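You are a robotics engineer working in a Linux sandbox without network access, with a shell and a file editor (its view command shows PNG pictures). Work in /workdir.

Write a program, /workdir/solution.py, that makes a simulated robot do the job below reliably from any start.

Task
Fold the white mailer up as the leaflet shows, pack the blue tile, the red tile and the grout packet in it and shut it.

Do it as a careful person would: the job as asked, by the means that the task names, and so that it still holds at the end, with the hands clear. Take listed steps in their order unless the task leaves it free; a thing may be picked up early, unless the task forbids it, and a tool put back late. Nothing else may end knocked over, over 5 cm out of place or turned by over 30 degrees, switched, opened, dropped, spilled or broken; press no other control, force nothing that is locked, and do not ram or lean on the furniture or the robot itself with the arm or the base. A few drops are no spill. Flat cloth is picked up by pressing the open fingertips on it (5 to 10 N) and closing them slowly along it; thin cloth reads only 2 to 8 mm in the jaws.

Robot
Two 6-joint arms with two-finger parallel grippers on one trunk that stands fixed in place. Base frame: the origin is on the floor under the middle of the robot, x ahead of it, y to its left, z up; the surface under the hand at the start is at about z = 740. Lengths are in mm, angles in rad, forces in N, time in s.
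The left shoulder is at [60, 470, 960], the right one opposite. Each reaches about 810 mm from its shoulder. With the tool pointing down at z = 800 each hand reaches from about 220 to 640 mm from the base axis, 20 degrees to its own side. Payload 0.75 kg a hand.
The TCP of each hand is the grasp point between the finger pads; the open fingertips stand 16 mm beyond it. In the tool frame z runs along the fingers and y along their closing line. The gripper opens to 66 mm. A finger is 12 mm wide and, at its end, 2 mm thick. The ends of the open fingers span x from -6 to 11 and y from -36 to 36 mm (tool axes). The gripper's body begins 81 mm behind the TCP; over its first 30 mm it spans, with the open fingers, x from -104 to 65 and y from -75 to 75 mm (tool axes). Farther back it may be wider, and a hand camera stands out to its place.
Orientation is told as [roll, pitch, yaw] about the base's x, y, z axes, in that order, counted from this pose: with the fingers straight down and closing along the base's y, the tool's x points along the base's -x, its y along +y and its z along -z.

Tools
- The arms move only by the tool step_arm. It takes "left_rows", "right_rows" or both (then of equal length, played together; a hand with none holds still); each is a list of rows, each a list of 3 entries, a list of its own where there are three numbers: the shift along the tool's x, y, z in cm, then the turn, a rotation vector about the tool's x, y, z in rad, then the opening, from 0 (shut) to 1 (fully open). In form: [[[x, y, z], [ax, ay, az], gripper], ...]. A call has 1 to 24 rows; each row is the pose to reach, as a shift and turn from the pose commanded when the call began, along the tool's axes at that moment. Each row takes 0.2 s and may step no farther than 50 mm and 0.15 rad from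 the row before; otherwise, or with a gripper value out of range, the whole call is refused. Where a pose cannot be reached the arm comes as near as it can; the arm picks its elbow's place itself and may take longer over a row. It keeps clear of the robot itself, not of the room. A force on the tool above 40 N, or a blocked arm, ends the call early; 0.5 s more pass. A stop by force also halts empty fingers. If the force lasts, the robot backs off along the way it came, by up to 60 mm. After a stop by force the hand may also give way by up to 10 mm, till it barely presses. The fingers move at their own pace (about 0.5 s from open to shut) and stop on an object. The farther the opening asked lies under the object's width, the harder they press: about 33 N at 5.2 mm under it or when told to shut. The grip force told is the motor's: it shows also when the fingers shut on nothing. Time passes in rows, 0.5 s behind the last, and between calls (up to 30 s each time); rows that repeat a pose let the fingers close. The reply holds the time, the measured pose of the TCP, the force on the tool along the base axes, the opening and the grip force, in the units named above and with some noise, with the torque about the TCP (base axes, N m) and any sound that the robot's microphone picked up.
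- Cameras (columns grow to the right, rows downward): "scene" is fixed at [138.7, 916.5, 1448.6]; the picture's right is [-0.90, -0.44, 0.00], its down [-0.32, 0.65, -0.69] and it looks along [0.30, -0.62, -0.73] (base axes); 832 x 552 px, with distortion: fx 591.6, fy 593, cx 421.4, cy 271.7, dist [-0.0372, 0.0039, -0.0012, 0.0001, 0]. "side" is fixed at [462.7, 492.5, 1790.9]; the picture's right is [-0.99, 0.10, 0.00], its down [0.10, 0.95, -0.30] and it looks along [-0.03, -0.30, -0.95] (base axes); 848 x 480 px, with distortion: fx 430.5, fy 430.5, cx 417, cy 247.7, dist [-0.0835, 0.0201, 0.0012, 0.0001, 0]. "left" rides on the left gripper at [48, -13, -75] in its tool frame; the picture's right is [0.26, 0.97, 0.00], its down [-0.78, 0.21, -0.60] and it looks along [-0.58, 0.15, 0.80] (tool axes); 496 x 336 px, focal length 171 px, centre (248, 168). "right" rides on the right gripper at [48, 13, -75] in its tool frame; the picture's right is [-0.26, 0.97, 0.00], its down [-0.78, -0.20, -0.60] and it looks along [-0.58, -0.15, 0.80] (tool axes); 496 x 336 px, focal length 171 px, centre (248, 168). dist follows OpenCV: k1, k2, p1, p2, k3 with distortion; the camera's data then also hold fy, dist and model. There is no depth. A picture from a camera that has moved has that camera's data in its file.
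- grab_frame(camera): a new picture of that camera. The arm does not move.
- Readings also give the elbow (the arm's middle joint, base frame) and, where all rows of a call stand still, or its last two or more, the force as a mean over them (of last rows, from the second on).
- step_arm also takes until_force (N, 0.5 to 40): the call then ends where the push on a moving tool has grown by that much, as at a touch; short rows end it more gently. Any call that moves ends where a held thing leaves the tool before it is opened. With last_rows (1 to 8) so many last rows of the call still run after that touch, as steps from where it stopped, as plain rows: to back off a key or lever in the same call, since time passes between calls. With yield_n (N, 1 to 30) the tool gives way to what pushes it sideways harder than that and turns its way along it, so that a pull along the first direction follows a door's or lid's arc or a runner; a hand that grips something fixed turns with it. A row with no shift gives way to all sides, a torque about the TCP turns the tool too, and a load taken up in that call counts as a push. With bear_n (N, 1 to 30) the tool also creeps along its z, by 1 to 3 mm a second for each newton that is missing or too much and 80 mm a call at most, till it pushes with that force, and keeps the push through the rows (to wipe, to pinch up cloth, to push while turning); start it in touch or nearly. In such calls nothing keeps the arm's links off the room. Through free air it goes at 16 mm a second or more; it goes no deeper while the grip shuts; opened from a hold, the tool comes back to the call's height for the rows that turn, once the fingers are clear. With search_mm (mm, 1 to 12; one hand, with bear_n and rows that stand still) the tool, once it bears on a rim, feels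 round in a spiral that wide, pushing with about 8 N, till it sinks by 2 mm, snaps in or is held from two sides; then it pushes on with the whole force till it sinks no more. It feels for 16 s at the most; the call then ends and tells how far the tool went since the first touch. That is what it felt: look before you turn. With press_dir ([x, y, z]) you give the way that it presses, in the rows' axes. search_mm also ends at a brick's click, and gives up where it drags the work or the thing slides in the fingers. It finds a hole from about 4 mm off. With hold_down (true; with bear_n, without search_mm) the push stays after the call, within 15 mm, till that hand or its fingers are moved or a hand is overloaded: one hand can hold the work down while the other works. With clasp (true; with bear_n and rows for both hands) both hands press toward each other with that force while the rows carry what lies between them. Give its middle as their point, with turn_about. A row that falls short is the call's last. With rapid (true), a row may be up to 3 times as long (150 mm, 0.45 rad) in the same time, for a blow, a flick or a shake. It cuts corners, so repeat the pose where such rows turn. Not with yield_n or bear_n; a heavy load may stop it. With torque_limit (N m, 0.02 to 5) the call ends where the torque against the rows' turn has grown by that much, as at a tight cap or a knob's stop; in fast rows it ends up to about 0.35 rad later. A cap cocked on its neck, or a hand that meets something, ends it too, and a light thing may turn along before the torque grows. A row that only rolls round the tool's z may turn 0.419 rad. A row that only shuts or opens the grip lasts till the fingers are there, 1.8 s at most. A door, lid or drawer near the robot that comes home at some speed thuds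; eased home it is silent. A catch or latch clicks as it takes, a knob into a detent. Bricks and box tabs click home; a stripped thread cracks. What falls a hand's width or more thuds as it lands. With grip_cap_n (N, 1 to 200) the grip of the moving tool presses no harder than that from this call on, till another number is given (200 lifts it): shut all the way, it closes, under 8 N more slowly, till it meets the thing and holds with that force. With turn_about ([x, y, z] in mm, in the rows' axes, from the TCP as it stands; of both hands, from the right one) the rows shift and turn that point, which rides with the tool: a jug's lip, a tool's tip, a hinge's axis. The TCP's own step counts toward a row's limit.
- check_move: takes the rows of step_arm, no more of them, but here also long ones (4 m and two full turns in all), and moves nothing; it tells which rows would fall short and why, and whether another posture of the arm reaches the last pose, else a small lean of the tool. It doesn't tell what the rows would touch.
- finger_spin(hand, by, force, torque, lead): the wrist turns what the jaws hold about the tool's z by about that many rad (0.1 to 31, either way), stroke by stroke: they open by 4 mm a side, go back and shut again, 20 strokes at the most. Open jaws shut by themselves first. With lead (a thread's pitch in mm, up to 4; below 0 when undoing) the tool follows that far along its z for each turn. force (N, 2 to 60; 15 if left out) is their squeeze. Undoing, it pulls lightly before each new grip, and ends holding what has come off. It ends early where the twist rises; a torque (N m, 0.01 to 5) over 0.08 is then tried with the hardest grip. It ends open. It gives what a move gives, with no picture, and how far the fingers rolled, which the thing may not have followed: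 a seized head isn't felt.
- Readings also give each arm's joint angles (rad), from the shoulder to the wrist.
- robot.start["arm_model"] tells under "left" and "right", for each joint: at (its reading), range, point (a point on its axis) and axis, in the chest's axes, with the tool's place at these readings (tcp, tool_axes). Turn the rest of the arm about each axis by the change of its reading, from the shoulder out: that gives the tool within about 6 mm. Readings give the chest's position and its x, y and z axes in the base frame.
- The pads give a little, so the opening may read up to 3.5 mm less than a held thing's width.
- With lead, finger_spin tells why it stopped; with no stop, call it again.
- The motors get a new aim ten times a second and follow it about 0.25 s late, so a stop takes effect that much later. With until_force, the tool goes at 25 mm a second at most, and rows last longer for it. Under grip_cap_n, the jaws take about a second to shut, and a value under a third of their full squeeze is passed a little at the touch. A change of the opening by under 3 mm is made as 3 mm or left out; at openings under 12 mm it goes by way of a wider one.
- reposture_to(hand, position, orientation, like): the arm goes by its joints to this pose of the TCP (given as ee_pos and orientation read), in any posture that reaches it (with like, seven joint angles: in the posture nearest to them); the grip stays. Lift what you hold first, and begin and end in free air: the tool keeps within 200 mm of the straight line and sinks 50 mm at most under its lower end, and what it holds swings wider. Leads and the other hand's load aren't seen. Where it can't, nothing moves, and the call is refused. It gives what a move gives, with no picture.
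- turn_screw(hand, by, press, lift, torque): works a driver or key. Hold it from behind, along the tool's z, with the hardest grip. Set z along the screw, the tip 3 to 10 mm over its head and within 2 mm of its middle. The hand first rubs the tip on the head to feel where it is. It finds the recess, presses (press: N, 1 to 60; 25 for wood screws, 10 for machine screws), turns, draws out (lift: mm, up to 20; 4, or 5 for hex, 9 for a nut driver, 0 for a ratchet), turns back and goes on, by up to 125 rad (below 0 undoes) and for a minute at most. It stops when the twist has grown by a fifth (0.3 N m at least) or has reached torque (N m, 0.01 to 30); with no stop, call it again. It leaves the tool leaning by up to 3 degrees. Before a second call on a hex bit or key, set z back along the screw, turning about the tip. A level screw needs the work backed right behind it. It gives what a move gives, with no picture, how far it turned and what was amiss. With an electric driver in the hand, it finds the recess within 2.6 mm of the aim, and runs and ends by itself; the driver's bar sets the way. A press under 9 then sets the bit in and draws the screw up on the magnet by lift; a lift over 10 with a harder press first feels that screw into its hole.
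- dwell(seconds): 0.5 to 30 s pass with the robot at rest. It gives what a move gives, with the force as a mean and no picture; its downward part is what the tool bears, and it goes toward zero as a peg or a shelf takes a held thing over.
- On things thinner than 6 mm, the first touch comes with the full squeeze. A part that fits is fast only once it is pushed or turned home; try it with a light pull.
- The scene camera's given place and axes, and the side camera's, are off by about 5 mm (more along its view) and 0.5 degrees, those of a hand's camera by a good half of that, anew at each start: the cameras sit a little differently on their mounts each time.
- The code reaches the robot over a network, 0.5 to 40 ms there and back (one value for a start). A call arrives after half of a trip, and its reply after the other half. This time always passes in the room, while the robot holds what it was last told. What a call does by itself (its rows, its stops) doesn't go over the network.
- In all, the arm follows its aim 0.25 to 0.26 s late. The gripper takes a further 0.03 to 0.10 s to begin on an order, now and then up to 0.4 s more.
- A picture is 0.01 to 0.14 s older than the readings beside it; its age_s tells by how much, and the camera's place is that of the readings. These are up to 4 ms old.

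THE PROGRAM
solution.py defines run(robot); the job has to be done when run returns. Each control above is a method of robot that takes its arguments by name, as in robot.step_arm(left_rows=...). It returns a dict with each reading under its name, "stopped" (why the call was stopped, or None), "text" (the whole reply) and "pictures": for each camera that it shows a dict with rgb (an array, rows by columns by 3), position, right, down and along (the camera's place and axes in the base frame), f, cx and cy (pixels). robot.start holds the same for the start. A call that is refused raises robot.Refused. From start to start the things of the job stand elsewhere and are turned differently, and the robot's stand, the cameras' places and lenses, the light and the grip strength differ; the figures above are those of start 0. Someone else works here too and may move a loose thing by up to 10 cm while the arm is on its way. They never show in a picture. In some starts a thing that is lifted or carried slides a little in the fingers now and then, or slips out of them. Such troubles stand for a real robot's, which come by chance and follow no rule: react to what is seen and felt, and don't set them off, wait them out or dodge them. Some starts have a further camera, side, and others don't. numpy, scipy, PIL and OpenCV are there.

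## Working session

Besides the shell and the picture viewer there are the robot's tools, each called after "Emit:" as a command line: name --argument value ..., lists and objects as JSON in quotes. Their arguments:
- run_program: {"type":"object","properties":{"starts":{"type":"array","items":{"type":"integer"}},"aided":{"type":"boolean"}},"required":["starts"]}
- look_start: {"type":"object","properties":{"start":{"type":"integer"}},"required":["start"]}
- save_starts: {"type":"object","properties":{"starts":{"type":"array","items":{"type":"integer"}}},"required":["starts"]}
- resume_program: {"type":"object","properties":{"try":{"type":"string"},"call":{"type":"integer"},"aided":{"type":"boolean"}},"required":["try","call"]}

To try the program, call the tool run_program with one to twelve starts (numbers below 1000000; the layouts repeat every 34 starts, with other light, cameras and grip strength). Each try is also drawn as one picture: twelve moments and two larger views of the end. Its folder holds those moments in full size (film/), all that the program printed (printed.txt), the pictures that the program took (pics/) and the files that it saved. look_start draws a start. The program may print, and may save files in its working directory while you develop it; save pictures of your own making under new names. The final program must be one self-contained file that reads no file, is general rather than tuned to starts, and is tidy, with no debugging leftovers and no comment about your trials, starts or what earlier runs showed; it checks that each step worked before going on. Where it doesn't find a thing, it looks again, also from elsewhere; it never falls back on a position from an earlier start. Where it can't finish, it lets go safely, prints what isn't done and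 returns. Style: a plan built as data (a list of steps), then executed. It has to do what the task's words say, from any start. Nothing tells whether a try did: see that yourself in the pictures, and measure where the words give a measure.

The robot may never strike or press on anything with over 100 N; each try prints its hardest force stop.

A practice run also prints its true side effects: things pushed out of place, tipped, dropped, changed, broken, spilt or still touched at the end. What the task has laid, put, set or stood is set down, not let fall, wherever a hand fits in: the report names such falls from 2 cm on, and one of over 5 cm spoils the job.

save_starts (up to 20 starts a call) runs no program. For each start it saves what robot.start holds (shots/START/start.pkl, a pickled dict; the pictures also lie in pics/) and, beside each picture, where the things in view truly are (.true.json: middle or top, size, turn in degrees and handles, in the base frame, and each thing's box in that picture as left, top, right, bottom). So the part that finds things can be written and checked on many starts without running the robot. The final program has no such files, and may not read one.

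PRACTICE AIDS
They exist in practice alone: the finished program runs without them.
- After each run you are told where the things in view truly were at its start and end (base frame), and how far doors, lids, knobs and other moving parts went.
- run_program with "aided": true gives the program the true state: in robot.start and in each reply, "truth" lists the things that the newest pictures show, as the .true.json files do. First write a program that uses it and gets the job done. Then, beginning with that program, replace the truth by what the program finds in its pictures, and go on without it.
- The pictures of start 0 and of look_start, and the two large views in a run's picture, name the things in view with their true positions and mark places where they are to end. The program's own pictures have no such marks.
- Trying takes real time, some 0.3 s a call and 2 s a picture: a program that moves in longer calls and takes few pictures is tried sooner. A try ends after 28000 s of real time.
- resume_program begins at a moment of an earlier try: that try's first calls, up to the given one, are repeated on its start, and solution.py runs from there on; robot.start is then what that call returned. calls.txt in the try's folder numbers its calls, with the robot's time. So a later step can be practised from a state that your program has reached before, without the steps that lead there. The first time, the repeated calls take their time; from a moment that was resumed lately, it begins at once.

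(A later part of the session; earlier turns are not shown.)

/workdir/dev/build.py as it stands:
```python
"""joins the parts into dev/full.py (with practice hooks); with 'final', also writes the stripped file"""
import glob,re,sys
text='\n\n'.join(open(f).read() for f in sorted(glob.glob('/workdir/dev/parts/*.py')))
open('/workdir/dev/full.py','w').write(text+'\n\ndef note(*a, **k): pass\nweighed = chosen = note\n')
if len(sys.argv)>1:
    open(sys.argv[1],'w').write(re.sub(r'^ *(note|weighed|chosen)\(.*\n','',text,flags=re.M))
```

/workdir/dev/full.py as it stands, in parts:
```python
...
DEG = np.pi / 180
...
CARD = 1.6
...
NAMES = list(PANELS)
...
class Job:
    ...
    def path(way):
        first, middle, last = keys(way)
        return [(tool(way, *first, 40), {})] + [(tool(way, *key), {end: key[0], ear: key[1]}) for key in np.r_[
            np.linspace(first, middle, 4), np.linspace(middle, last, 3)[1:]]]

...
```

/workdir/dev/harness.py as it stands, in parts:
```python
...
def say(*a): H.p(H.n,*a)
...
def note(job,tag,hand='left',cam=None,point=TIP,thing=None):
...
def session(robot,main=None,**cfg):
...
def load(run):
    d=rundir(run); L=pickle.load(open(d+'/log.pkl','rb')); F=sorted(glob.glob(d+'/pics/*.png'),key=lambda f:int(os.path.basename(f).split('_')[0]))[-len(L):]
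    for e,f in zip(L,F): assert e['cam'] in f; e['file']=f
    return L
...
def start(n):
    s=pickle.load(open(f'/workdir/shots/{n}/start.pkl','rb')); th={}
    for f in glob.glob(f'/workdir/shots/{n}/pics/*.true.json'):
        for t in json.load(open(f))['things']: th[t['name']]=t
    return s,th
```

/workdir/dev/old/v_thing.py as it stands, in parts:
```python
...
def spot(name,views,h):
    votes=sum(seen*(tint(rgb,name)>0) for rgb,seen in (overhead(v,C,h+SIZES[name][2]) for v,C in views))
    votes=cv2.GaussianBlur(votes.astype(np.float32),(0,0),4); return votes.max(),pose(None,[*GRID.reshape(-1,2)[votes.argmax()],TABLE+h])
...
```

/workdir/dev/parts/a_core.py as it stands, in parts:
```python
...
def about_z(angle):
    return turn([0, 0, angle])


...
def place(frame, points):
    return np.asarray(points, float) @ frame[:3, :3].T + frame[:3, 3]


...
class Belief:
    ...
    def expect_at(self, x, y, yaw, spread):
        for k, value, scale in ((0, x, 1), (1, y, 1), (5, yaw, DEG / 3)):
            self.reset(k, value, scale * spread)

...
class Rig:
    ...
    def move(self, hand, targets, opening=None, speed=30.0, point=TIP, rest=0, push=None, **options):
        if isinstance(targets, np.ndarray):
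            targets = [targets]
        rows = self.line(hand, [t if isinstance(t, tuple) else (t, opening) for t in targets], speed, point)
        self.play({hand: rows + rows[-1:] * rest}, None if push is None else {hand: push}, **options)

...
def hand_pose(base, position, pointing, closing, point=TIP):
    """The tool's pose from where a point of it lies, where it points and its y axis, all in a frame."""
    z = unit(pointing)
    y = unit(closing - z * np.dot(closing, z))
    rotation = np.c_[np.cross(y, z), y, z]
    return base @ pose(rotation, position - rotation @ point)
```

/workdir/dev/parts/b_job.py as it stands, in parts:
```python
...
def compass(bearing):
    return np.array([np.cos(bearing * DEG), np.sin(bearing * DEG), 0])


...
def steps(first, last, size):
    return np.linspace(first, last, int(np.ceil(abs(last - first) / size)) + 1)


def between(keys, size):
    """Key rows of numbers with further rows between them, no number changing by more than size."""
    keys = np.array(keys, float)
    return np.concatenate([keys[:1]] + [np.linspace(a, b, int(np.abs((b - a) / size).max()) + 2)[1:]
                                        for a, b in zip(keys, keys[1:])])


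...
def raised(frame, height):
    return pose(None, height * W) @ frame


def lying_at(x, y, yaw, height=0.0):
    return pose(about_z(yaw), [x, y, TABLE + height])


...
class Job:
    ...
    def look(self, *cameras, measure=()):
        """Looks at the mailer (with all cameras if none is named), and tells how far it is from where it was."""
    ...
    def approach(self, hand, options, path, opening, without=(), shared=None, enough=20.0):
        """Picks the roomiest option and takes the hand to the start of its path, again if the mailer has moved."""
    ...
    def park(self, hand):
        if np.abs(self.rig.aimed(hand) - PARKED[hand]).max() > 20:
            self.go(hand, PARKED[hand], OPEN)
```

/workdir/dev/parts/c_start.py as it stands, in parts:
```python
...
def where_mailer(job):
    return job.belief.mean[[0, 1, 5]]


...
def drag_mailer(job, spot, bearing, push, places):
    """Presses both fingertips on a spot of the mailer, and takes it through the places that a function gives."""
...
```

```bash
cd /workdir/dev; cat ../last; cat > exp.py <<'E'
from harness import *
def run(robot): session(robot,fails=0,stop='roll_right_side')
E
python3 build.py
```

```text
#!/bin/bash
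# last [RUN] : tails of the logs;  N lines, G grep pattern, S start
r=${1:-$(ls /workdir/runs | tail -1 | cut -c1-3)}; date +%H:%M
for d in /workdir/runs/$(printf %03d $((10#$r)))_start${S:-*}; do echo "== ${d##*/}"; grep -E "${G:-.}" $d/log.txt | grep -vE "${X:-^$}" | tail -${N:-12} | sed -E 's/  +/ /g; s/\[ /[/g; s/ \| *$//' | cut -c1-${C:-170}; done
```

Emit:
run_program --starts '[32,21,3]' --aided true

```text
start 32: the program ran to its end; ended at 364 s after 259 calls; force stops 0; side effects: sample box front is still touched; sample box right inner is still touched; picture: runs/060_start32/film.png
truly, at the start (base frame, mm): white mailer middle [385.0, 296.0, 741.0], turned -96.0 degrees; blue tile middle [348.0, -29.0, 757.0], turned -162.0 degrees; white mailer inside top [389.0, 295.0, 742.0], turned -96.0 degrees; red tile middle [372.0, -111.0, 757.0], turned -162.0 degrees; grout packet middle [395.0, -192.0, 758.0], turned -167.0 degrees; white mailer back wall middle [480.0, 286.0, 741.0], turned to -0.0 degrees (shut 90.0, open 0.0); sample board middle [372.0, -111.0, 744.0], turned -164.0 degrees; white mailer right outer wall middle [372.0, 166.0, 741.0], turned to 0.0 degrees (shut 90.0, open 0.0); white mailer front wall middle [291.0, 305.0, 741.0], turned to 0.0 degrees (shut 90.0, open 0.0); white mailer right back ear middle [466.0, 166.0, 741.0], turned to 0.0 degrees (shut 90.0, open 0.0); white mailer right wall top middle [369.0, 130.0, 741.0], turned to 0.0 degrees (shut 90.0, open 0.0); white mailer right front ear middle [280.0, 185.0, 741.0], turned to -0.0 degrees (shut 90.0, open 0.0); white mailer left outer wall middle [398.0, 425.0, 741.0], turned to -0.0 degrees (shut 90.0, open 0.0); white mailer left back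 ear middle [490.0, 407.0, 741.0], turned to 0.0 degrees (shut 90.0, open 0.0); white mailer right inner wall middle [365.0, 95.0, 741.0], turned to 0.0 degrees (shut 90.0, open 0.0); white mailer lid middle [573.0, 277.0, 741.0], turned to 0.0 degrees (shut 90.0, open 0.0)
truly, at the end (base frame, mm): white mailer middle [385.0, 292.0, 744.0], turned -96.0 degrees; blue tile middle [348.0, -29.0, 757.0], turned -162.0 degrees; white mailer inside top [389.0, 291.0, 745.0], turned -96.0 degrees; red tile middle [372.0, -111.0, 757.0], turned -162.0 degrees; grout packet middle [395.0, -192.0, 758.0], turned -167.0 degrees; white mailer right inner wall middle [364.0, 91.0, 741.0], turned to 1.2 degrees (shut 90.0, open 0.0); white mailer front wall middle [321.0, 298.0, 777.0], turned to 85.1 degrees (shut 90.0, open 0.0); white mailer right wall top middle [368.0, 126.0, 741.0], turned to 0.8 degrees (shut 90.0, open 0.0); white mailer left front ear middle [358.0, 393.0, 778.0], turned to 80.4 degrees (shut 90.0, open 0.0); white mailer right outer wall middle [372.0, 162.0, 742.0], turned to -1.9 degrees (shut 90.0, open 0.0); white mailer left outer wall middle [397.0, 414.0, 765.0], turned to 37.8 degrees (shut 90.0, open 0.0); white mailer right front ear middle [337.0, 195.0, 778.0], turned to 73.7 degrees (shut 90.0, open 0.0); white mailer left wall top middle [400.0, 442.0, 787.0], turned to 0.6 degrees (shut 90.0, open 0.0); white mailer right back ear middle [455.0, 183.0, 780.0], turned to 74.4 degrees (shut 90.0, open 0.0); white mailer left inner wall middle [403.0, 466.0, 813.0], turned to 9.7 degrees (shut 90.0, open 0.0); white mailer left back ear middle [475.0, 384.0, 780.0], turned to 74.0 degrees (shut 90.0, open 0.0)
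truly, parts that move: white mailer back wall turns from 90 (shut) to 0 (open) degrees: -0 at the start, -0 to 67.4 on the way, 23.1 at the end; white mailer right outer wall turns from 90 (shut) to 0 (open) degrees: 0 at the start, -1.9 to 3.8 on the way, -1.9 at the end; white mailer front wall turns from 90 (shut) to 0 (open) degrees: 0 at the start, 0 to 89.8 on the way, 85.1 at the end; white mailer right back ear turns from 90 (shut) to 0 (open) degrees: 0 at the start, 0 to 146.2 on the way, 74.4 at the end; white mailer right wall top turns from 90 (shut) to 0 (open) degrees: 0 at the start, -0.2 to 0.8 on the way, 0.8 at the end; white mailer right front ear turns from 90 (shut) to 0 (open) degrees: -0 at the start, -0 to 144.8 on the way, 73.7 at the end; white mailer left outer wall turns from 90 (shut) to 0 (open) degrees: -0 at the start, -0 to 83.6 on the way, 37.8 at the end; white mailer left back ear turns from 90 (shut) to 0 (open) degrees: 0 at the start, 0 to 145.6 on the way, 74 at the end
Could not stand the walls up and roll in the left side: the right hand has no room to work

start 21: the program ran to its end; ended at 140 s after 110 calls; force stops 0; side effects: none; picture: runs/060_start21/film.png
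truly, at the start (base frame, mm): white mailer middle [341.0, 223.0, 741.0], turned -127.0 degrees; blue tile middle [502.0, -246.0, 757.0], turned -14.0 degrees; white mailer inside top [344.0, 220.0, 742.0], turned -127.0 degrees; red tile middle [525.0, -164.0, 757.0], turned -14.0 degrees; grout packet middle [548.0, -83.0, 758.0], turned -19.0 degrees; white mailer back wall middle [416.0, 165.0, 741.0], turned to -0.0 degrees (shut 90.0, open 0.0); white mailer right lid wing middle [423.0, 17.0, 741.0], turned to 0.0 degrees (shut 90.0, open 0.0); white mailer front wall middle [266.0, 280.0, 741.0], turned to 0.0 degrees (shut 90.0, open 0.0); white mailer right back ear middle [342.0, 70.0, 741.0], turned to 0.0 degrees (shut 90.0, open 0.0); white mailer right outer wall middle [262.0, 119.0, 741.0], turned to 0.0 degrees (shut 90.0, open 0.0); white mailer left back ear middle [488.0, 262.0, 741.0], turned to 0.0 degrees (shut 90.0, open 0.0); white mailer left outer wall middle [420.0, 326.0, 741.0], turned to -0.0 degrees (shut 90.0, open 0.0); white mailer lid middle [491.0, 108.0, 741.0], turned to 0.0 degrees (shut 90.0, open 0.0); white mailer right wall top middle [240.0, 91.0, 741.0], turned to 0.0 degrees (shut 90.0, open 0.0); white mailer right front ear middle [193.0, 183.0, 741.0], turned to -0.0 degrees (shut 90.0, open 0.0); white mailer left wall top middle [442.0, 355.0, 741.0], turned to 0.0 degrees (shut 90.0, open 0.0)
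truly, at the end (base frame, mm): white mailer middle [377.0, 172.0, 741.0], turned -96.0 degrees; blue tile middle [502.0, -246.0, 757.0], turned -14.0 degrees; white mailer inside top [381.0, 172.0, 742.0], turned -96.0 degrees; red tile middle [525.0, -164.0, 757.0], turned -14.0 degrees; grout packet middle [548.0, -83.0, 758.0], turned -19.0 degrees; white mailer left back ear middle [482.0, 284.0, 741.0], turned to 0.0 degrees (shut 90.0, open 0.0); white mailer back wall middle [472.0, 163.0, 741.0], turned to -0.0 degrees (shut 90.0, open 0.0); white mailer left lid wing middle [578.0, 267.0, 741.0], turned to 0.1 degrees (shut 90.0, open 0.0); white mailer left outer wall middle [390.0, 302.0, 741.0], turned to 0.0 degrees (shut 90.0, open 0.0); white mailer left wall top middle [394.0, 338.0, 741.0], turned to 0.0 degrees (shut 90.0, open 0.0); white mailer lid middle [565.0, 154.0, 741.0], turned to 0.0 degrees (shut 90.0, open 0.0); white mailer left inner wall middle [397.0, 374.0, 741.0], turned to -0.0 degrees (shut 90.0, open 0.0); white mailer left front ear middle [296.0, 302.0, 741.0], turned to 0.0 degrees (shut 90.0, open 0.0); white mailer tuck flap middle [656.0, 145.0, 741.0], turned to -0.0 degrees (shut 90.0, open 0.0); white mailer right back ear middle [459.0, 43.0, 741.0], turned to 0.0 degrees (shut 90.0, open 0.0); white mailer front wall middle [283.0, 182.0, 741.0], turned to 0.0 degrees (shut 90.0, open 0.0)
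truly, parts that move: white mailer back wall turns from 90 (shut) to 0 (open) degrees: -0 at the start, -0 to -0 on the way, -0 at the end; white mailer right lid wing turns from 90 (shut) to 0 (open) degrees: 0 at the start, 0 to 0 on the way, 0 at the end; white mailer front wall turns from 90 (shut) to 0 (open) degrees: 0 at the start, 0 to 0 on the way, 0 at the end; white mailer right back ear turns from 90 (shut) to 0 (open) degrees: 0 at the start, 0 to 0 on the way, 0 at the end; white mailer right outer wall turns from 90 (shut) to 0 (open) degrees: 0 at the start, 0 to 0 on the way, 0 at the end; white mailer left back ear turns from 90 (shut) to 0 (open) degrees: 0 at the start, 0 to 0 on the way, 0 at the end; white mailer left outer wall turns from 90 (shut) to 0 (open) degrees: -0 at the start, -0 to -0 on the way, 0 at the end; white mailer lid turns from 90 (shut) to 0 (open) degrees: 0 at the start, 0 to 0 on the way, 0 at the end
Could not slide the mailer between the hands: it did not come out as it should

start 3: the program ran to its end; ended at 128 s after 108 calls; force stops 0; side effects: none; picture: runs/060_start3/film.png
truly, at the start (base frame, mm): white mailer middle [294.0, 215.0, 741.0], turned -119.0 degrees; blue tile middle [532.0, -102.0, 757.0], turned 156.0 degrees; white mailer inside top [297.0, 213.0, 742.0], turned -119.0 degrees; red tile middle [494.0, -178.0, 757.0], turned 156.0 degrees; grout packet middle [456.0, -255.0, 758.0], turned 151.0 degrees; sample board middle [494.0, -178.0, 744.0], turned 154.0 degrees; white mailer back wall middle [377.0, 169.0, 741.0], turned to -0.0 degrees (shut 90.0, open 0.0); white mailer right back ear middle [318.0, 64.0, 741.0], turned to 0.0 degrees (shut 90.0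, open 0.0); white mailer right outer wall middle [231.0, 101.0, 741.0], turned to 0.0 degrees (shut 90.0, open 0.0); white mailer right lid wing middle [406.0, 24.0, 741.0], turned to 0.0 degrees (shut 90.0, open 0.0); white mailer lid middle [459.0, 124.0, 741.0], turned to 0.0 degrees (shut 90.0, open 0.0); white mailer right wall top middle [214.0, 69.0, 741.0], turned to 0.0 degrees (shut 90.0, open 0.0); white mailer right inner wall middle [197.0, 37.0, 741.0], turned to 0.0 degrees (shut 90.0, open 0.0); white mailer left back ear middle [433.0, 276.0, 741.0], turned to 0.0 degrees (shut 90.0, open 0.0); white mailer front wall middle [210.0, 260.0, 741.0], turned to 0.0 degrees (shut 90.0, open 0.0); white mailer left outer wall middle [356.0, 329.0, 741.0], turned to -0.0 degrees (shut 90.0, open 0.0)
truly, at the end (base frame, mm): white mailer middle [313.0, 180.0, 741.0], turned -100.0 degrees; blue tile middle [532.0, -102.0, 757.0], turned 156.0 degrees; white mailer inside top [317.0, 179.0, 742.0], turned -100.0 degrees; red tile middle [494.0, -178.0, 757.0], turned 156.0 degrees; grout packet middle [456.0, -255.0, 758.0], turned 151.0 degrees; white mailer left back ear middle [425.0, 283.0, 741.0], turned to 0.0 degrees (shut 90.0, open 0.0); white mailer back wall middle [406.0, 164.0, 741.0], turned to -0.0 degrees (shut 90.0, open 0.0); white mailer left lid wing middle [519.0, 260.0, 741.0], turned to 0.2 degrees (shut 90.0, open 0.0); white mailer left outer wall middle [334.0, 308.0, 741.0], turned to 0.0 degrees (shut 90.0, open 0.0); white mailer left wall top middle [340.0, 344.0, 741.0], turned to -0.0 degrees (shut 90.0, open 0.0); white mailer lid middle [499.0, 148.0, 741.0], turned to 0.0 degrees (shut 90.0, open 0.0); white mailer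 left inner wall middle [346.0, 379.0, 741.0], turned to -0.0 degrees (shut 90.0, open 0.0); white mailer left front ear middle [241.0, 315.0, 741.0], turned to 0.0 degrees (shut 90.0, open 0.0); white mailer tuck flap middle [588.0, 133.0, 741.0], turned to -0.0 degrees (shut 90.0, open 0.0); white mailer front wall middle [219.0, 196.0, 741.0], turned to 0.0 degrees (shut 90.0, open 0.0); white mailer right back ear middle [385.0, 45.0, 741.0], turned to 0.0 degrees (shut 90.0, open 0.0)
truly, parts that move: white mailer back wall turns from 90 (shut) to 0 (open) degrees: -0 at the start, -0 to -0 on the way, -0 at the end; white mailer right back ear turns from 90 (shut) to 0 (open) degrees: 0 at the start, 0 to 0 on the way, 0 at the end; white mailer right outer wall turns from 90 (shut) to 0 (open) degrees: 0 at the start, 0 to 0 on the way, 0 at the end; white mailer right lid wing turns from 90 (shut) to 0 (open) degrees: 0 at the start, 0 to 0 on the way, 0 at the end; white mailer lid turns from 90 (shut) to 0 (open) degrees: 0 at the start, 0 to 0 on the way, 0 at the end; white mailer right wall top turns from 90 (shut) to 0 (open) degrees: 0 at the start, 0 to 0 on the way, 0 at the end; white mailer right inner wall turns from 90 (shut) to 0 (open) degrees: 0 at the start, 0 to 0 on the way, 0 at the end; white mailer left back ear turns from 90 (shut) to 0 (open) degrees: 0 at the start, 0 to 0 on the way, 0 at the end
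Could not slide the mailer between the hands: it did not come out as it should
```

```bash
cd /workdir; S=21 N=40 ./last; S=3 N=14 ./last; S=32 N=32 ./last
```

```text
18:48
== 060_start21
43 look lsi 699/728
43 route [348.5 236.4 -128.3] via [350 240] to [370. 270. -94.]
45 look l 178/178
47 slid L [-102 91 2] miss [12. 3.6 0.2] g 66.0 F [-4 -4 17] | x=354 y=209 yaw=-115
51 LOST lsi 80/762 d~19,-43
52 LOST lsir 125/800 d~-41,-22
52 look lsir 724/777 d~22,65
52 route [358.1 207.8 -115. ] via [358.1 207.8] to [370. 270. -94.]
54 look l 179/179
56 slid L [-99 94 1] miss [9.1 0.5 0.7] g 66.0 F [-4 -10 19] | x=359 y=199 yaw=-110
60 LOST lsi 77/753 d~15,-29
61 look lsir 738/785 d~-14,30
61 route [363.3 197.6 -110.3] via [363.3 197.6] to [370. 270. -94.]
63 look l 180/180
65 slid L [-98 95 1] miss [7.6 -0.1 0.6] g 66.0 F [-4 -1 18] | x=363 y=192 yaw=-107
69 LOST lsi 90/746 d~9,-19
70 look lsir 733/778 d~-10,18
70 route [367. 190.8 -107.1] via [367. 190.8] to [370. 270. -94.]
72 look l 178/179
74 slid L [-94 95 2] miss [3.7 0.4 0.4] g 66.0 F [-2 -10 16] | x=372 y=179 yaw=-100
78 look lsi 740/740
78 route [376.8 178.1 -99.6] via [376.8 178.1] to [370. 270. -94.]
80 look l 178/178
82 slid L [-93 94 2] miss [2.9 0.9 0.4] g 66.0 F [-3 -9 19]
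86 look lsi 737/737
86 route [376.9 177.8 -99.4] via [376.9 177.8] to [370. 270. -94.]
88 look l 180/180
90 slid L [-92 94 2] miss [1.8 0.7 0.4] g 66.0 F [-3 -5 20] | x=377 y=173 yaw=-96
94 look lsi 741/741
94 route [381.4 171.9 -96.1] via [381.4 171.9] to [370. 270. -94.]
96 look l 178/179
98 slid L [-91 93 1] miss [1.4 2.5 0.5] g 65.8 F [-5 -9 21]
102 look lsi 743/743
102 route [381.5 171.9 -95.9] via [381.5 171.9] to [370. 270. -94.]
104 look l 179/179
106 slid L [-91 95 2] miss [0.9 0.5 0.2] g 65.8 F [-3 -4 17]
110 look lsi 742/742
110 MARK slide_mailer t=140 real 144
110 PRINT Could not slide the mailer between the hands: it did not come out as it should @
110 STOP
18:48
== 060_start3
86 look l 181/181
88 slid L [-92 94 1] miss [1.7 0.6 0.3] g 66.0 F [-4 -4 19]
92 look lsi 570/572
92 route [308.5 179.7 -99.9] via [308.5 179.7] to [335. 265. -96.]
94 look l 180/180
96 slid L [-91 92 1] miss [1.4 2.6 0.3] g 66.0 F [-3 -6 18]
100 look lsi 565/567
100 route [308.7 179.8 -99.8] via [308.7 179.8] to [335. 265. -96.]
102 look l 181/181
104 slid L [-93 94 2] miss [2.6 1.4 0.2] g 66.0 F [-4 -7 21]
108 look lsi 564/566
108 MARK slide_mailer t=127 real 123
108 PRINT Could not slide the mailer between the hands: it did not come out as it should @
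108 STOP
18:48
== 060_start32
195 look l 242/244
197 most L [37 -88 29] miss [-1. 0.3 -0.2] g 40.1 F [2 2 5] | rfe=145
199 look l 303/309 rfe:72 | rfe=74
199 MARK fold_ear right front t=277 real 314
199 MARK pin_blank t=277 real 314
201 look l 240/249
205 most L [-103 -89 50] miss [-0.2 -0. 0.2] g 1.0 F [-1 6 -3] | F=26
209 look lr 371/395 F:22 | F=23
209 MARK crease_wall front 55 t=292 real 338
209 MARK pin_blank t=292 real 338
211 look l 163/184
216 most L [-103 84 54] miss [0.6 -1.8 -0.5] g 1.0 F [0 -7 2] | B=32
220 look lr 302/326 B:24 | B=24
220 MARK crease_wall back 70 t=311 real 366
220 MARK pin_blank t=311 real 366
222 look l 92/92
227 felt 738.89 740.81 nipped 738.99 740.76 L [-204 0 0] miss [1. 0.3 -0.6] g 58.8 F [1 -9 12]
229 tipped L [-201 0 19] miss [2.3 -0. -1.8] g 55.8 F [-4 -13 23] | li=30
231 look l 62/62 li:6 | li=7
233 look l 139/179
238 under L [-183 0 54] miss [0.4 -0. 1.2] g 39.8 F [-4 5 -7] | ro=4 lo=7 lr=4 li=15 tilt=4
240 grip L [-191 0 40] miss [-3.6 -0.3 0.5] g 1.0 F [6 -5 4] | ro=2 lr=8 li=22 tilt=2
248 look lrsi 1022/1091 lo:49 li:4 | ro=-0 lo=47 lr=1 li=10 tilt=0
248 MARK crease_left_side t=347 real 419
248 MARK pin_blank t=347 real 419
251 look l 115/115
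253 most L [-34 -29 63] miss [-0.6 3.4 0.7] g 66.0 F [-3 -8 2] | F=90 lo=40 lfe=87
257 LOST lr 108/240 F:89 lfe~88/80 d~-7,0 | ro=-2 F=85 lo=38 lfe=80 x=385 yaw=-96
259 look lrsi 882/941 F:84 lfe~85/80 d~7,0
259 chose 0 None
259 PRINT Could not stand the walls up and roll in the left side: the right hand has no room to work @roomiest:1131 < stand_front_wall:1534
259 STOP
```

```bash
cd /workdir; S=32 N=200 G='route|x=|yaw=|calib|felt|MARK (sur|sli|cal)' C=150 ./last; S=21 G='MARK|calib' ./last; cat dev/redo.py; cat dev/dry.py
```

```text
18:53
== 060_start32
7 blank 241/241 [376.8 290. -96.8] | x=385 y=296 yaw=-96
25 calibrated [100, 100, 100, 100, 100, 83, 100] [0.1 -0. -1.4] [0. 0. 0.] [0. -0.1 0.2 -2.5 1.7 -0.3]
27 calibrated scene 250/257
28 calibrated side 325/325
40 MARK survey t=68 real 54
40 route [379.1 294.7 -95.8] via [379.1 294.7] to [365. 285. -92.]
48 route [379.5 294.1 -95.8] via [379.5 294.1] to [365. 285. -92.]
52 slid L [-91 95 1] miss [0.5 0. 0.7] g 66.0 F [1 6 17] | x=387 y=293 yaw=-94
56 route [381.5 291. -94. ] via [381.5 291. ] to [365. 285. -92.]
64 route [381.1 290.9 -93.9] via [381.1 290.9] to [365. 285. -92.]
72 route [381.4 290.6 -93.8] via [381.4 290.6] to [365. 285. -92.]
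80 route [380.9 290.6 -93.7] via [380.9 290.6] to [365. 285. -92.]
88 route [380.9 290.4 -93.7] via [380.9 290.4] to [365. 285. -92.]
96 route [380.8 290.3 -93.6] via [380.8 290.3] to [365. 285. -92.]
104 route [380.5 290.1 -93.5] via [365 285] to [365. 285. -92.]
108 slid L [4 -3 2] miss [4.4 -0.9 -0. ] g 66.0 F [3 8 -1] | x=375 y=289
112 MARK slide_mailer t=129 real 124
123 calibrated [98, 98, 98, 97] [7.4 -1.7 -5.5] [-9. -3.9 -1. ] [-0.2 -0.3 0.3 3.1 -2.2 1.7]
125 calibrated scene 240/240
126 calibrated side 326/326
126 MARK calibrate right t=159 real 148
138 felt 739.00 740.77 nipped 739.20 740.88 L [-122 -88 0] miss [0.7 -0.2 -0.6] g 55.8 F [-1 1 17]
155 felt 739.03 740.81 nipped 739.52 740.95 L [-122 88 0] miss [0.7 0.2 -1. ] g 55.8 F [0 2 13]
172 felt 739.61 741.58 nipped 740.00 741.76 L [122 88 1] miss [-0.8 -0.2 -1.3] g 55.8 F [-3 -3 9]
189 felt 739.52 741.37 nipped 739.77 741.15 L [121 -87 1] miss [-0.4 -1.4 -0.9] g 55.8 F [-5 -3 9]
227 felt 738.89 740.81 nipped 738.99 740.76 L [-204 0 0] miss [1. 0.3 -0.6] g 58.8 F [1 -9 12]
257 LOST lr 108/240 F:89 lfe~88/80 d~-7,0 | ro=-2 F=85 lo=38 lfe=80 x=385 yaw=-96
18:53
== 060_start21
24 calibrated [100, 90, 100, 97, 91, 93, 100] [-0.9 -0.6 0.8] [-0. -0. -2.3] [-0. 0.1 -0.6 3.8 -1.2 -1.3]
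26 calibrated scene 291/291
27 calibrated side 328/362
35 MARK survey t=60 real 45
110 MARK slide_mailer t=140 real 144
"""goes on blind from a mark of a run: redo.py RUN:START CALL"""
from dry import *
def diagnose():
    travel=Rig.travel
    def told(self,hand,target,opening=None,points=np.zeros((0,3)),rest=0,then=()):
        try: return travel(self,hand,target,opening,points,rest,then)
        except Failure:
            arm=self.arms[hand]; o=arm.opening if opening is None else opening; Bi=inverse(self.belief.base()); P=np.r_[points,self.cloud(OTHER[hand])]; goal=self.posture(hand,[target,*then])[0]
            def tell(tag,q):
                g=[self.gap(hand,q,o,p[None]) for p in P[::2]]; p=P[::2][np.argmin(g)]; T=arm.true_pose(q,self.belief.errors(hand))
                print(tag,q,'tip',place(Bi@T,TIP).round(),'gap %.0f none %.0f'%(min(g),self.gap(hand,q,o,P[:0])),'box',place(Bi,p).round(),'tool',place(inverse(T),p).round())
            tell('from',arm.aim)
            if goal is not None:
                tell('to',goal[0])
                for rows in list(self.routes(hand,target,goal[0]))[::3]: k=np.argmin([self.gap(hand,q,o,P) for q in rows]); tell(f' {k}/{len(rows)}',rows[k])
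            raise
    Rig.travel=told
if __name__=='__main__':
    d=rundir(sys.argv[1]); n=int(d.rsplit('start',1)[1]); M=marks(sys.argv[1]); k=max(k for k in M if k<=int(sys.argv[2])); name,ij,t,blob,th=M[k]; job=pickle.loads(blob); job.true=dict(job.things); print(k,name)
    m=blind(n%34); m.A=copy.deepcopy(job.rig.arms); diagnose()
    for h,a in job.rig.arms.items(): m.put(h,a.forward(a.q),a.q); m.C[h]=a.command
    m.r['time_s']=t; m.start=dict(m.r); os.makedirs('/tmp/dry',exist_ok=True); os.chdir('/tmp/dry')
    def resumed(robot): job.rig.robot=harness.H; return job,ij
    harness.resumed=resumed; session(m,pics=0,fails=int(os.environ.get('FAILS',0)),choices=1,stop=os.environ.get('STOP','?')); os.system('grep -E "chose|MARK|PRINT|File|END" log.txt | tail -%s | cut -c1-200'%os.environ.get('N',6))
"""kinematic stand-in for the robot, blind: catches reach and code errors.  dry.py START [x y yaw]"""
from harness import *
import harness
class Mock:
    class Refused(Exception): pass
    def __init__(s,n):
        s.start,s.th=start(n); s.r=dict(s.start,text='',stopped=None); s.C={}; s.A={h:Arm(h,s.start) for h in SIDES}; s.q={h:s.A[h].q for h in SIDES}
    def put(s,h,M,near=None):
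        s.q[h]=s.A[h].solve(M,s.q[h] if near is None else near); j=s.q[h].copy(); j[[0,3,5]]*=SIDES[h]; s.r[h+'_joint angles']=np.insert(j,2,0)
        s.C[h]=M; s.r[h+'_ee_pos']=list(M[:3,3]); s.r[h+'_orientation']=list(Rotation.from_matrix(M[:3,:3]@DOWN).as_euler('xyz'))
    def reposture_to(s,hand,position,orientation,**k): s.put(hand,pose(Rotation.from_euler('xyz',orientation).as_matrix()@DOWN,position)); return dict(s.r)
    def step_arm(s,**k):
        for h in ('left','right'):
            if h+'_rows' in k:
                C=s.C[h]
                for a in k[h+'_rows']: s.put(h,C@pose(turn(a[1]),np.array(a[0])*10))
                s.r[h+'_gripper_width']=max(a[2]*66,5.5); n=len(k[h+'_rows'])
        s.r['time_s']+=.5+.2*n; return dict(s.r)
    def grab_frame(s,camera): return s.start
def blind(n,where=None):
    """replaces all seeing by the layout's truth"""
    m=Mock(n); L=pickle.load(open('/workdir/dev/layouts.pkl','rb'))[n]; t=m.th['white mailer']
    def find_blank(job):
        job.belief.expect_at(*t['centre'][:2],t['yaw']*DEG,1); job.true={k:f for k,f in L['F'].items() if k!='board'}; job.work_place=where
    def sight(job,name,views): job.things[name]=job.true[name] if name not in job.things else job.things[name]; return True
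    down=full.set_down
    def set_down(job,hand,name,way,goal,drop): job.true[name]=goal(); return down(job,hand,name,way,goal,drop)
    full.find_blank,full.sight,full.set_down=find_blank,sight,set_down
    full.paleness=lambda v:L['leaf'][25:,:300]*1.
    full.seat_camera=lambda m,*a:m; full.check_grip=full.slid_by=lambda *a:0; Belief.fit=lambda *a,**k:1.; Belief.search=lambda b,*a:b.mean; Belief.observe=lambda *a:True
    full.slope_of=lambda job,name,f=full.slope_of:f(job,name); Rig.view=lambda *a,**k:type('V',(),{'picture':0,'name':'scene','camera':np.eye(4)})
    return m
def one(a):
    os.makedirs(d:=f'/tmp/dry{os.getpid()}',exist_ok=True); os.chdir(d); t=time.time()
    m=blind(*a); session(m,pics=0,fails=0,stop=os.environ.get('STOP','?')); out=[]; L=open('log.txt').read().split('\n')
    for k,l in enumerate(L):
        if 'chose' in l: out.append(next((x.split()[2] for x in L[k:] if 'MARK' in x),'?')+'~'+l.split()[2])
        if 'PRINT' in l or 'File' in l or '!' in l: out.append(l.split(' ',1)[1][:230])
    os.system(f'cp log.txt /tmp/dry.txt; rm -r {d}')
    return f"{a[0]} t={m.r['time_s']:.0f} ({time.time()-t:.0f}s) "+' '.join(out)
if __name__=='__main__':
    from multiprocessing import Pool
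    N=eval(sys.argv[1]); N=[N] if isinstance(N,int) else N
    P=[(x,y,a*DEG) for x,y,a in product(*map(eval,sys.argv[2:5]))] if len(sys.argv)>2 else [None]
    with Pool(2,maxtasksperchild=1) as p:
        for l in p.imap(one,list(product(N,P))): print(l,flush=True)
```

```bash
cd /workdir/dev; cat > exp.py <<'E'
from harness import *
import harness
def drag(job,spot,bearing,push,opening,centre,angle):
    rig=job.rig; spot=np.array([*spot,0.]); centre=np.array([*centre,0.])
    def places(where):
        pivot=place(lying_at(*where),centre)
        return np.array([(*(pivot-about_z(a)@centre)[:2],a) for a in steps(where[2],where[2]+angle*DEG,2*DEG)])
    def tool(closing,where,lift=0.): return hand_pose(lying_at(*where),spot+(CARD+lift)*W,-W,compass(closing))
    way=job.approach("left",(bearing,bearing+180),lambda way:[(tool(way,where_mailer(job),45),{})]+[(tool(way,w),{}) for w in places(where_mailer(job))[[0,-1]]],opening,NAMES,enough=10)
    w0=where_mailer(job); P=places(w0); path=[tool(way,w) for w in P]
    rig.move("left",path[0],speed=12); rig.move("left",path[:1]+path,speed=10,push=-push*W,rest=1); note(job,'slid')
    rig.move("left",[raised(rig.tool("left"),l) for l in (4,75)],rest=2); job.belief.expect_at(*P[-1],10); job.look("left",*rig.fixed)
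    say('RESULT',spot[:2],bearing,push,opening,centre[:2],angle,'got %.1f'%((where_mailer(job)-w0)[2]/DEG),'off',(where_mailer(job)-P[-1])[:2])
def main(job):
    job.park('right')
    drag_mailer(job,15*V,180,6,lambda w:between([w,(390,310,w[2])],20))
    for a in [((-90,95),90,12,66,(-90,95),15),((-202,52),0,6,66,(100,75),20),((-202,-52),0,6,66,(80,120),-20),((-228,50),90,5,0,(100,75),20),((-228,50),90,5,0,(100,75),-20),
              ((-228,50),90,5,0,(0,15),20),((-228,50),90,5,0,(0,15),-20),((-228,50),90,5,0,(100,75),5),((-122,88),0,10,50,(0,15),20),((-122,88),0,10,50,(0,15),-20),((-202,52),0,6,60,(0,15),20),((-202,52),0,6,60,(0,15),-20)]:
        try: drag(job,*a)
        except Failure as e: say('RESULT',a,e)
def run(robot): session(robot,main=main)
E
```

```text
(no output)
```

Emit:
resume_program --try "060_start21" --call 35 --aided true

```text
start 21: the program ran to its end; ended at 209 s after 115 calls; force stops 0; side effects: none; picture: runs/061_start21/film.png
truly, at the start (base frame, mm): white mailer middle [341.0, 223.0, 741.0], turned -127.0 degrees; blue tile middle [502.0, -246.0, 757.0], turned -14.0 degrees; white mailer inside top [344.0, 220.0, 742.0], turned -127.0 degrees; red tile middle [525.0, -164.0, 757.0], turned -14.0 degrees; grout packet middle [548.0, -83.0, 758.0], turned -19.0 degrees; white mailer back wall middle [416.0, 165.0, 741.0], turned to -0.0 degrees (shut 90.0, open 0.0); white mailer right lid wing middle [423.0, 17.0, 741.0], turned to 0.0 degrees (shut 90.0, open 0.0); white mailer front wall middle [266.0, 280.0, 741.0], turned to 0.0 degrees (shut 90.0, open 0.0); white mailer right back ear middle [342.0, 70.0, 741.0], turned to 0.0 degrees (shut 90.0, open 0.0); white mailer right outer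 wall middle [262.0, 119.0, 741.0], turned to 0.0 degrees (shut 90.0, open 0.0); white mailer left back ear middle [488.0, 262.0, 741.0], turned to 0.0 degrees (shut 90.0, open 0.0); white mailer left outer wall middle [420.0, 326.0, 741.0], turned to -0.0 degrees (shut 90.0, open 0.0); white mailer lid middle [491.0, 108.0, 741.0], turned to 0.0 degrees (shut 90.0, open 0.0); white mailer right wall top middle [240.0, 91.0, 741.0], turned to 0.0 degrees (shut 90.0, open 0.0); white mailer right front ear middle [193.0, 183.0, 741.0], turned to -0.0 degrees (shut 90.0, open 0.0); white mailer left wall top middle [442.0, 355.0, 741.0], turned to 0.0 degrees (shut 90.0, open 0.0)
truly, at the end (base frame, mm): white mailer middle [373.0, 327.0, 741.0], turned -143.0 degrees; blue tile middle [502.0, -246.0, 757.0], turned -14.0 degrees; white mailer inside top [375.0, 323.0, 742.0], turned -143.0 degrees; red tile middle [525.0, -164.0, 757.0], turned -14.0 degrees; grout packet middle [548.0, -83.0, 758.0], turned -19.0 degrees; white mailer left inner wall middle [535.0, 447.0, 741.0], turned to 0.0 degrees (shut 90.0, open 0.0); white mailer left wall top middle [506.0, 426.0, 741.0], turned to -0.0 degrees (shut 90.0, open 0.0); white mailer left back ear middle [525.0, 324.0, 741.0], turned to 0.0 degrees (shut 90.0, open 0.0); white mailer left outer wall middle [477.0, 404.0, 741.0], turned to -0.0 degrees (shut 90.0, open 0.0); white mailer left lid wing middle [577.0, 242.0, 741.0], turned to 0.1 degrees (shut 90.0, open 0.0); white mailer left front ear middle [414.0, 474.0, 741.0], turned to 0.0 degrees (shut 90.0, open 0.0); white mailer back wall middle [430.0, 250.0, 741.0], turned to -0.0 degrees (shut 90.0, open 0.0); white mailer lid middle [486.0, 175.0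, 741.0], turned to 0.0 degrees (shut 90.0, open 0.0); white mailer front wall middle [316.0, 403.0, 741.0], turned to 0.0 degrees (shut 90.0, open 0.0); white mailer tuck flap middle [540.0, 102.0, 741.0], turned to 0.0 degrees (shut 90.0, open 0.0); sample board middle [525.0, -164.0, 744.0], turned -16.0 degrees
truly, parts that move: white mailer back wall turns from 90 (shut) to 0 (open) degrees: -0 at the start, -0 to -0 on the way, -0 at the end; white mailer right lid wing turns from 90 (shut) to 0 (open) degrees: 0 at the start, 0 to 0 on the way, 0 at the end; white mailer front wall turns from 90 (shut) to 0 (open) degrees: 0 at the start, 0 to 0 on the way, 0 at the end; white mailer right back ear turns from 90 (shut) to 0 (open) degrees: 0 at the start, 0 to 0 on the way, 0 at the end; white mailer right outer wall turns from 90 (shut) to 0 (open) degrees: 0 at the start, 0 to 0 on the way, -0 at the end; white mailer left back ear turns from 90 (shut) to 0 (open) degrees: 0 at the start, 0 to 0 on the way, 0 at the end; white mailer left outer wall turns from 90 (shut) to 0 (open) degrees: -0 at the start, -0 to -0 on the way, -0 at the end; white mailer lid turns from 90 (shut) to 0 (open) degrees: 0 at the start, 0 to 0 on the way, 0 at the end
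```

```bash
cd /workdir; N=40 G='RESULT|slid|File' ./last
```

```text
19:05
== 061_start21
39 slid L [-94 -3 2] miss [-2.8 -0.2 0.1] g 66.0 F [0 6 0] | x=366 y=266 yaw=-130
48 slid L [-98 93 2] miss [8.2 1.5 0.2] g 65.8 F [-2 -5 17]
53 RESULT [-90. 95.] 90 12 66 [-90. 95.] 15 got 0.1 off [-6.8 33.2]
58 slid L [-173 -49 1] miss [-2.6 -1.2 0.1] g 66.0 F [-6 9 -2] | x=344 y=268 yaw=-120
62 RESULT [-202. 52.] 0 6 66 [100. 75.] 20 got 9.4 off [20. 7.]
67 slid L [-245 50 0] miss [1.6 5.1 1.2] g 66.0 F [5 -12 13] | x=387 y=284 yaw=-140
71 RESULT [-202. -52.] 0 6 66 [80. 120.] -20 got -19.2 off [-4.6 2.8]
77 slid L [-197 -59 1] miss [-2.3 -1.6 0.4] g 0.0 F [-4 3 -4] | x=362 y=290 yaw=-129
81 RESULT [-228. 50.] 90 5 0 [100. 75.] 20 got 10.3 off [18.2 3.5]
86 slid L [-232 153 0] miss [14.9 10.9 2.7] g 0.0 F [8 -20 8] | x=391 y=293 yaw=-141
90 RESULT [-228. 50.] 90 5 0 [100. 75.] -20 got -11.5 off [-14.2 12.7]
94 slid L [-223 -28 1] miss [-3.6 -2.3 0.7] g 0.0 F [-9 9 -3] | x=380 y=301 yaw=-134
99 RESULT [-228. 50.] 90 5 0 [0. 15.] 20 got 6.5 off [-7.6 11.4]
103 slid L [-217 112 0] miss [15. 14.1 2.6] g 0.0 F [6 -16 8] | x=391 yaw=-140
108 RESULT [-228. 50.] 90 5 0 [0. 15.] -20 got -6.3 off [6. -3.6]
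112 slid L [-220 24 2] miss [-4.3 -2.7 0.7] g 0.0 F [-10 11 -3] | x=385 y=299 yaw=-138
116 RESULT [-228. 50.] 90 5 0 [100. 75.] 5 got 2.1 off [4.2 -2.5]
122 slid L [-133 45 2] miss [-6.9 -3.4 0.5] g 49.5 F [-5 11 2] | x=372 y=307 yaw=-126
126 RESULT [-122. 88.] 0 10 50 [0. 15.] 20 got 12.0 off [-9.9 11.9]
130 slid L [-106 119 1] miss [16.4 6. 0.5] g 49.5 F [0 -9 14] | x=380 y=317 yaw=-142
134 RESULT [-122. 88.] 0 10 50 [0. 15.] -20 got -16.0 off [4.9 6.8]
138 slid L [-198 -16 1] miss [-4.3 -3.5 0.5] g 59.8 F [-9 10 -2] | x=367 y=326 yaw=-134
142 RESULT [-202. 52.] 0 6 60 [0. 15.] 20 got 8.1 off [-9.4 12.1]
146 slid L [-189 106 -1] miss [12.1 13. 2.3] g 59.5 F [7 -15 12] | x=373 yaw=-143
150 RESULT [-202. 52.] 0 6 60 [0. 15.] -20 got -9.4 off [1.8 -2.7]
```

```bash
cd /workdir/dev; cd ..; S=32 N=20 G='tipped|[lr][fb]e:' ./last 60; python3 - <<'E'
import pickle,sys,numpy as np
sys.path.insert(0,'/workdir/dev')
from harness import *
L=pickle.load(open('/workdir/dev/layouts.pkl','rb'))
o=[]
for n in range(34):
    t=start(n)[1]['white mailer']; b=L[n]['F']['board']; o.append('%d: %.0f %.0f %.0f b %.0f %.0f %.0f'%(n,*t['centre'][:2],t['yaw'],*b[:2,3],(np.arctan2(b[1,0],b[0,0])/DEG+90)%180-90))
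print(' | '.join(o))
E
```

```text
19:05
== 060_start32
140 tipped L [-119 -87 12] miss [1.3 -0.7 -1. ] g 54.7 F [-2 1 10] | lfe=24
142 look l 169/169 lfe:14 | lfe=14
148 look l 209/210 lfe:73 | lfe=74
157 tipped L [-119 90 13] miss [1.1 -1.7 -1.5] g 54.1 F [-1 5 3] | lbe=24
159 look l 117/117 lbe:14 | lbe=14
165 look l 163/164 lbe:74 | lbe=74
174 tipped L [121 88 14] miss [-2.9 0.1 -2.8] g 49.6 F [-2 -9 14] | rbe=25
176 look l 121/121 rbe:13 | rbe=14
182 look l 162/163 rbe:75 | rbe=75
191 tipped L [121 -87 14] miss [-2.7 -1.4 -3.2] g 49.3 F [2 -4 4] | rfe=25
193 look l 192/201 rfe:14 | rfe=15
199 look l 303/309 rfe:72 | rfe=74
229 tipped L [-201 0 19] miss [2.3 -0. -1.8] g 55.8 F [-4 -13 23] | li=30
0: 350 358 -59 b 421 -68 32 | 1: 390 321 -90 b 524 -56 52 | 2: 321 255 -92 b 449 -147 -3 | 3: 294 215 -119 b 494 -178 -26 | 4: 347 235 -98 b 423 -173 13 | 5: 388 224 -92 b 528 -156 -31 | 6: 353 398 -99 b 534 4 -37 | 7: 353 249 -73 b 480 -161 86 | 8: 386 381 -102 b 524 4 -7 | 9: 407 283 -77 b 454 -156 69 | 10: 378 314 -69 b 439 77 86 | 11: 293 261 -84 b 376 -109 51 | 12: 373 329 -92 b 426 -89 -44 | 13: 366 317 -58 b 533 -131 45 | 14: 372 258 -103 b 456 -127 -10 | 15: 339 361 -125 b 525 -9 -56 | 16: 448 349 -77 b 391 -55 -5 | 17: 381 207 -56 b 443 -99 65 | 18: 367 382 -113 b 366 1 16 | 19: 453 278 -54 b 472 -173 -84 | 20: 400 218 -62 b 545 -214 -63 | 21: 341 223 -127 b 523 -174 -16 | 22: 335 269 -62 b 421 -38 -85 | 23: 338 276 -72 b 472 -86 -12 | 24: 377 331 -60 b 470 -72 73 | 25: 303 216 -123 b 422 -173 47 | 26: 383 390 -58 b 420 -49 -2 | 27: 323 251 -85 b 487 -163 50 | 28: 334 290 -88 b 444 -100 -65 | 29: 328 202 -94 b 496 -140 56 | 30: 357 188 -62 b 461 -221 25 | 31: 334 155 -123 b 556 -100 60 | 32: 385 296 -96 b 372 -111 16 | 33: 385 282 -58 b 429 -111 -51
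```

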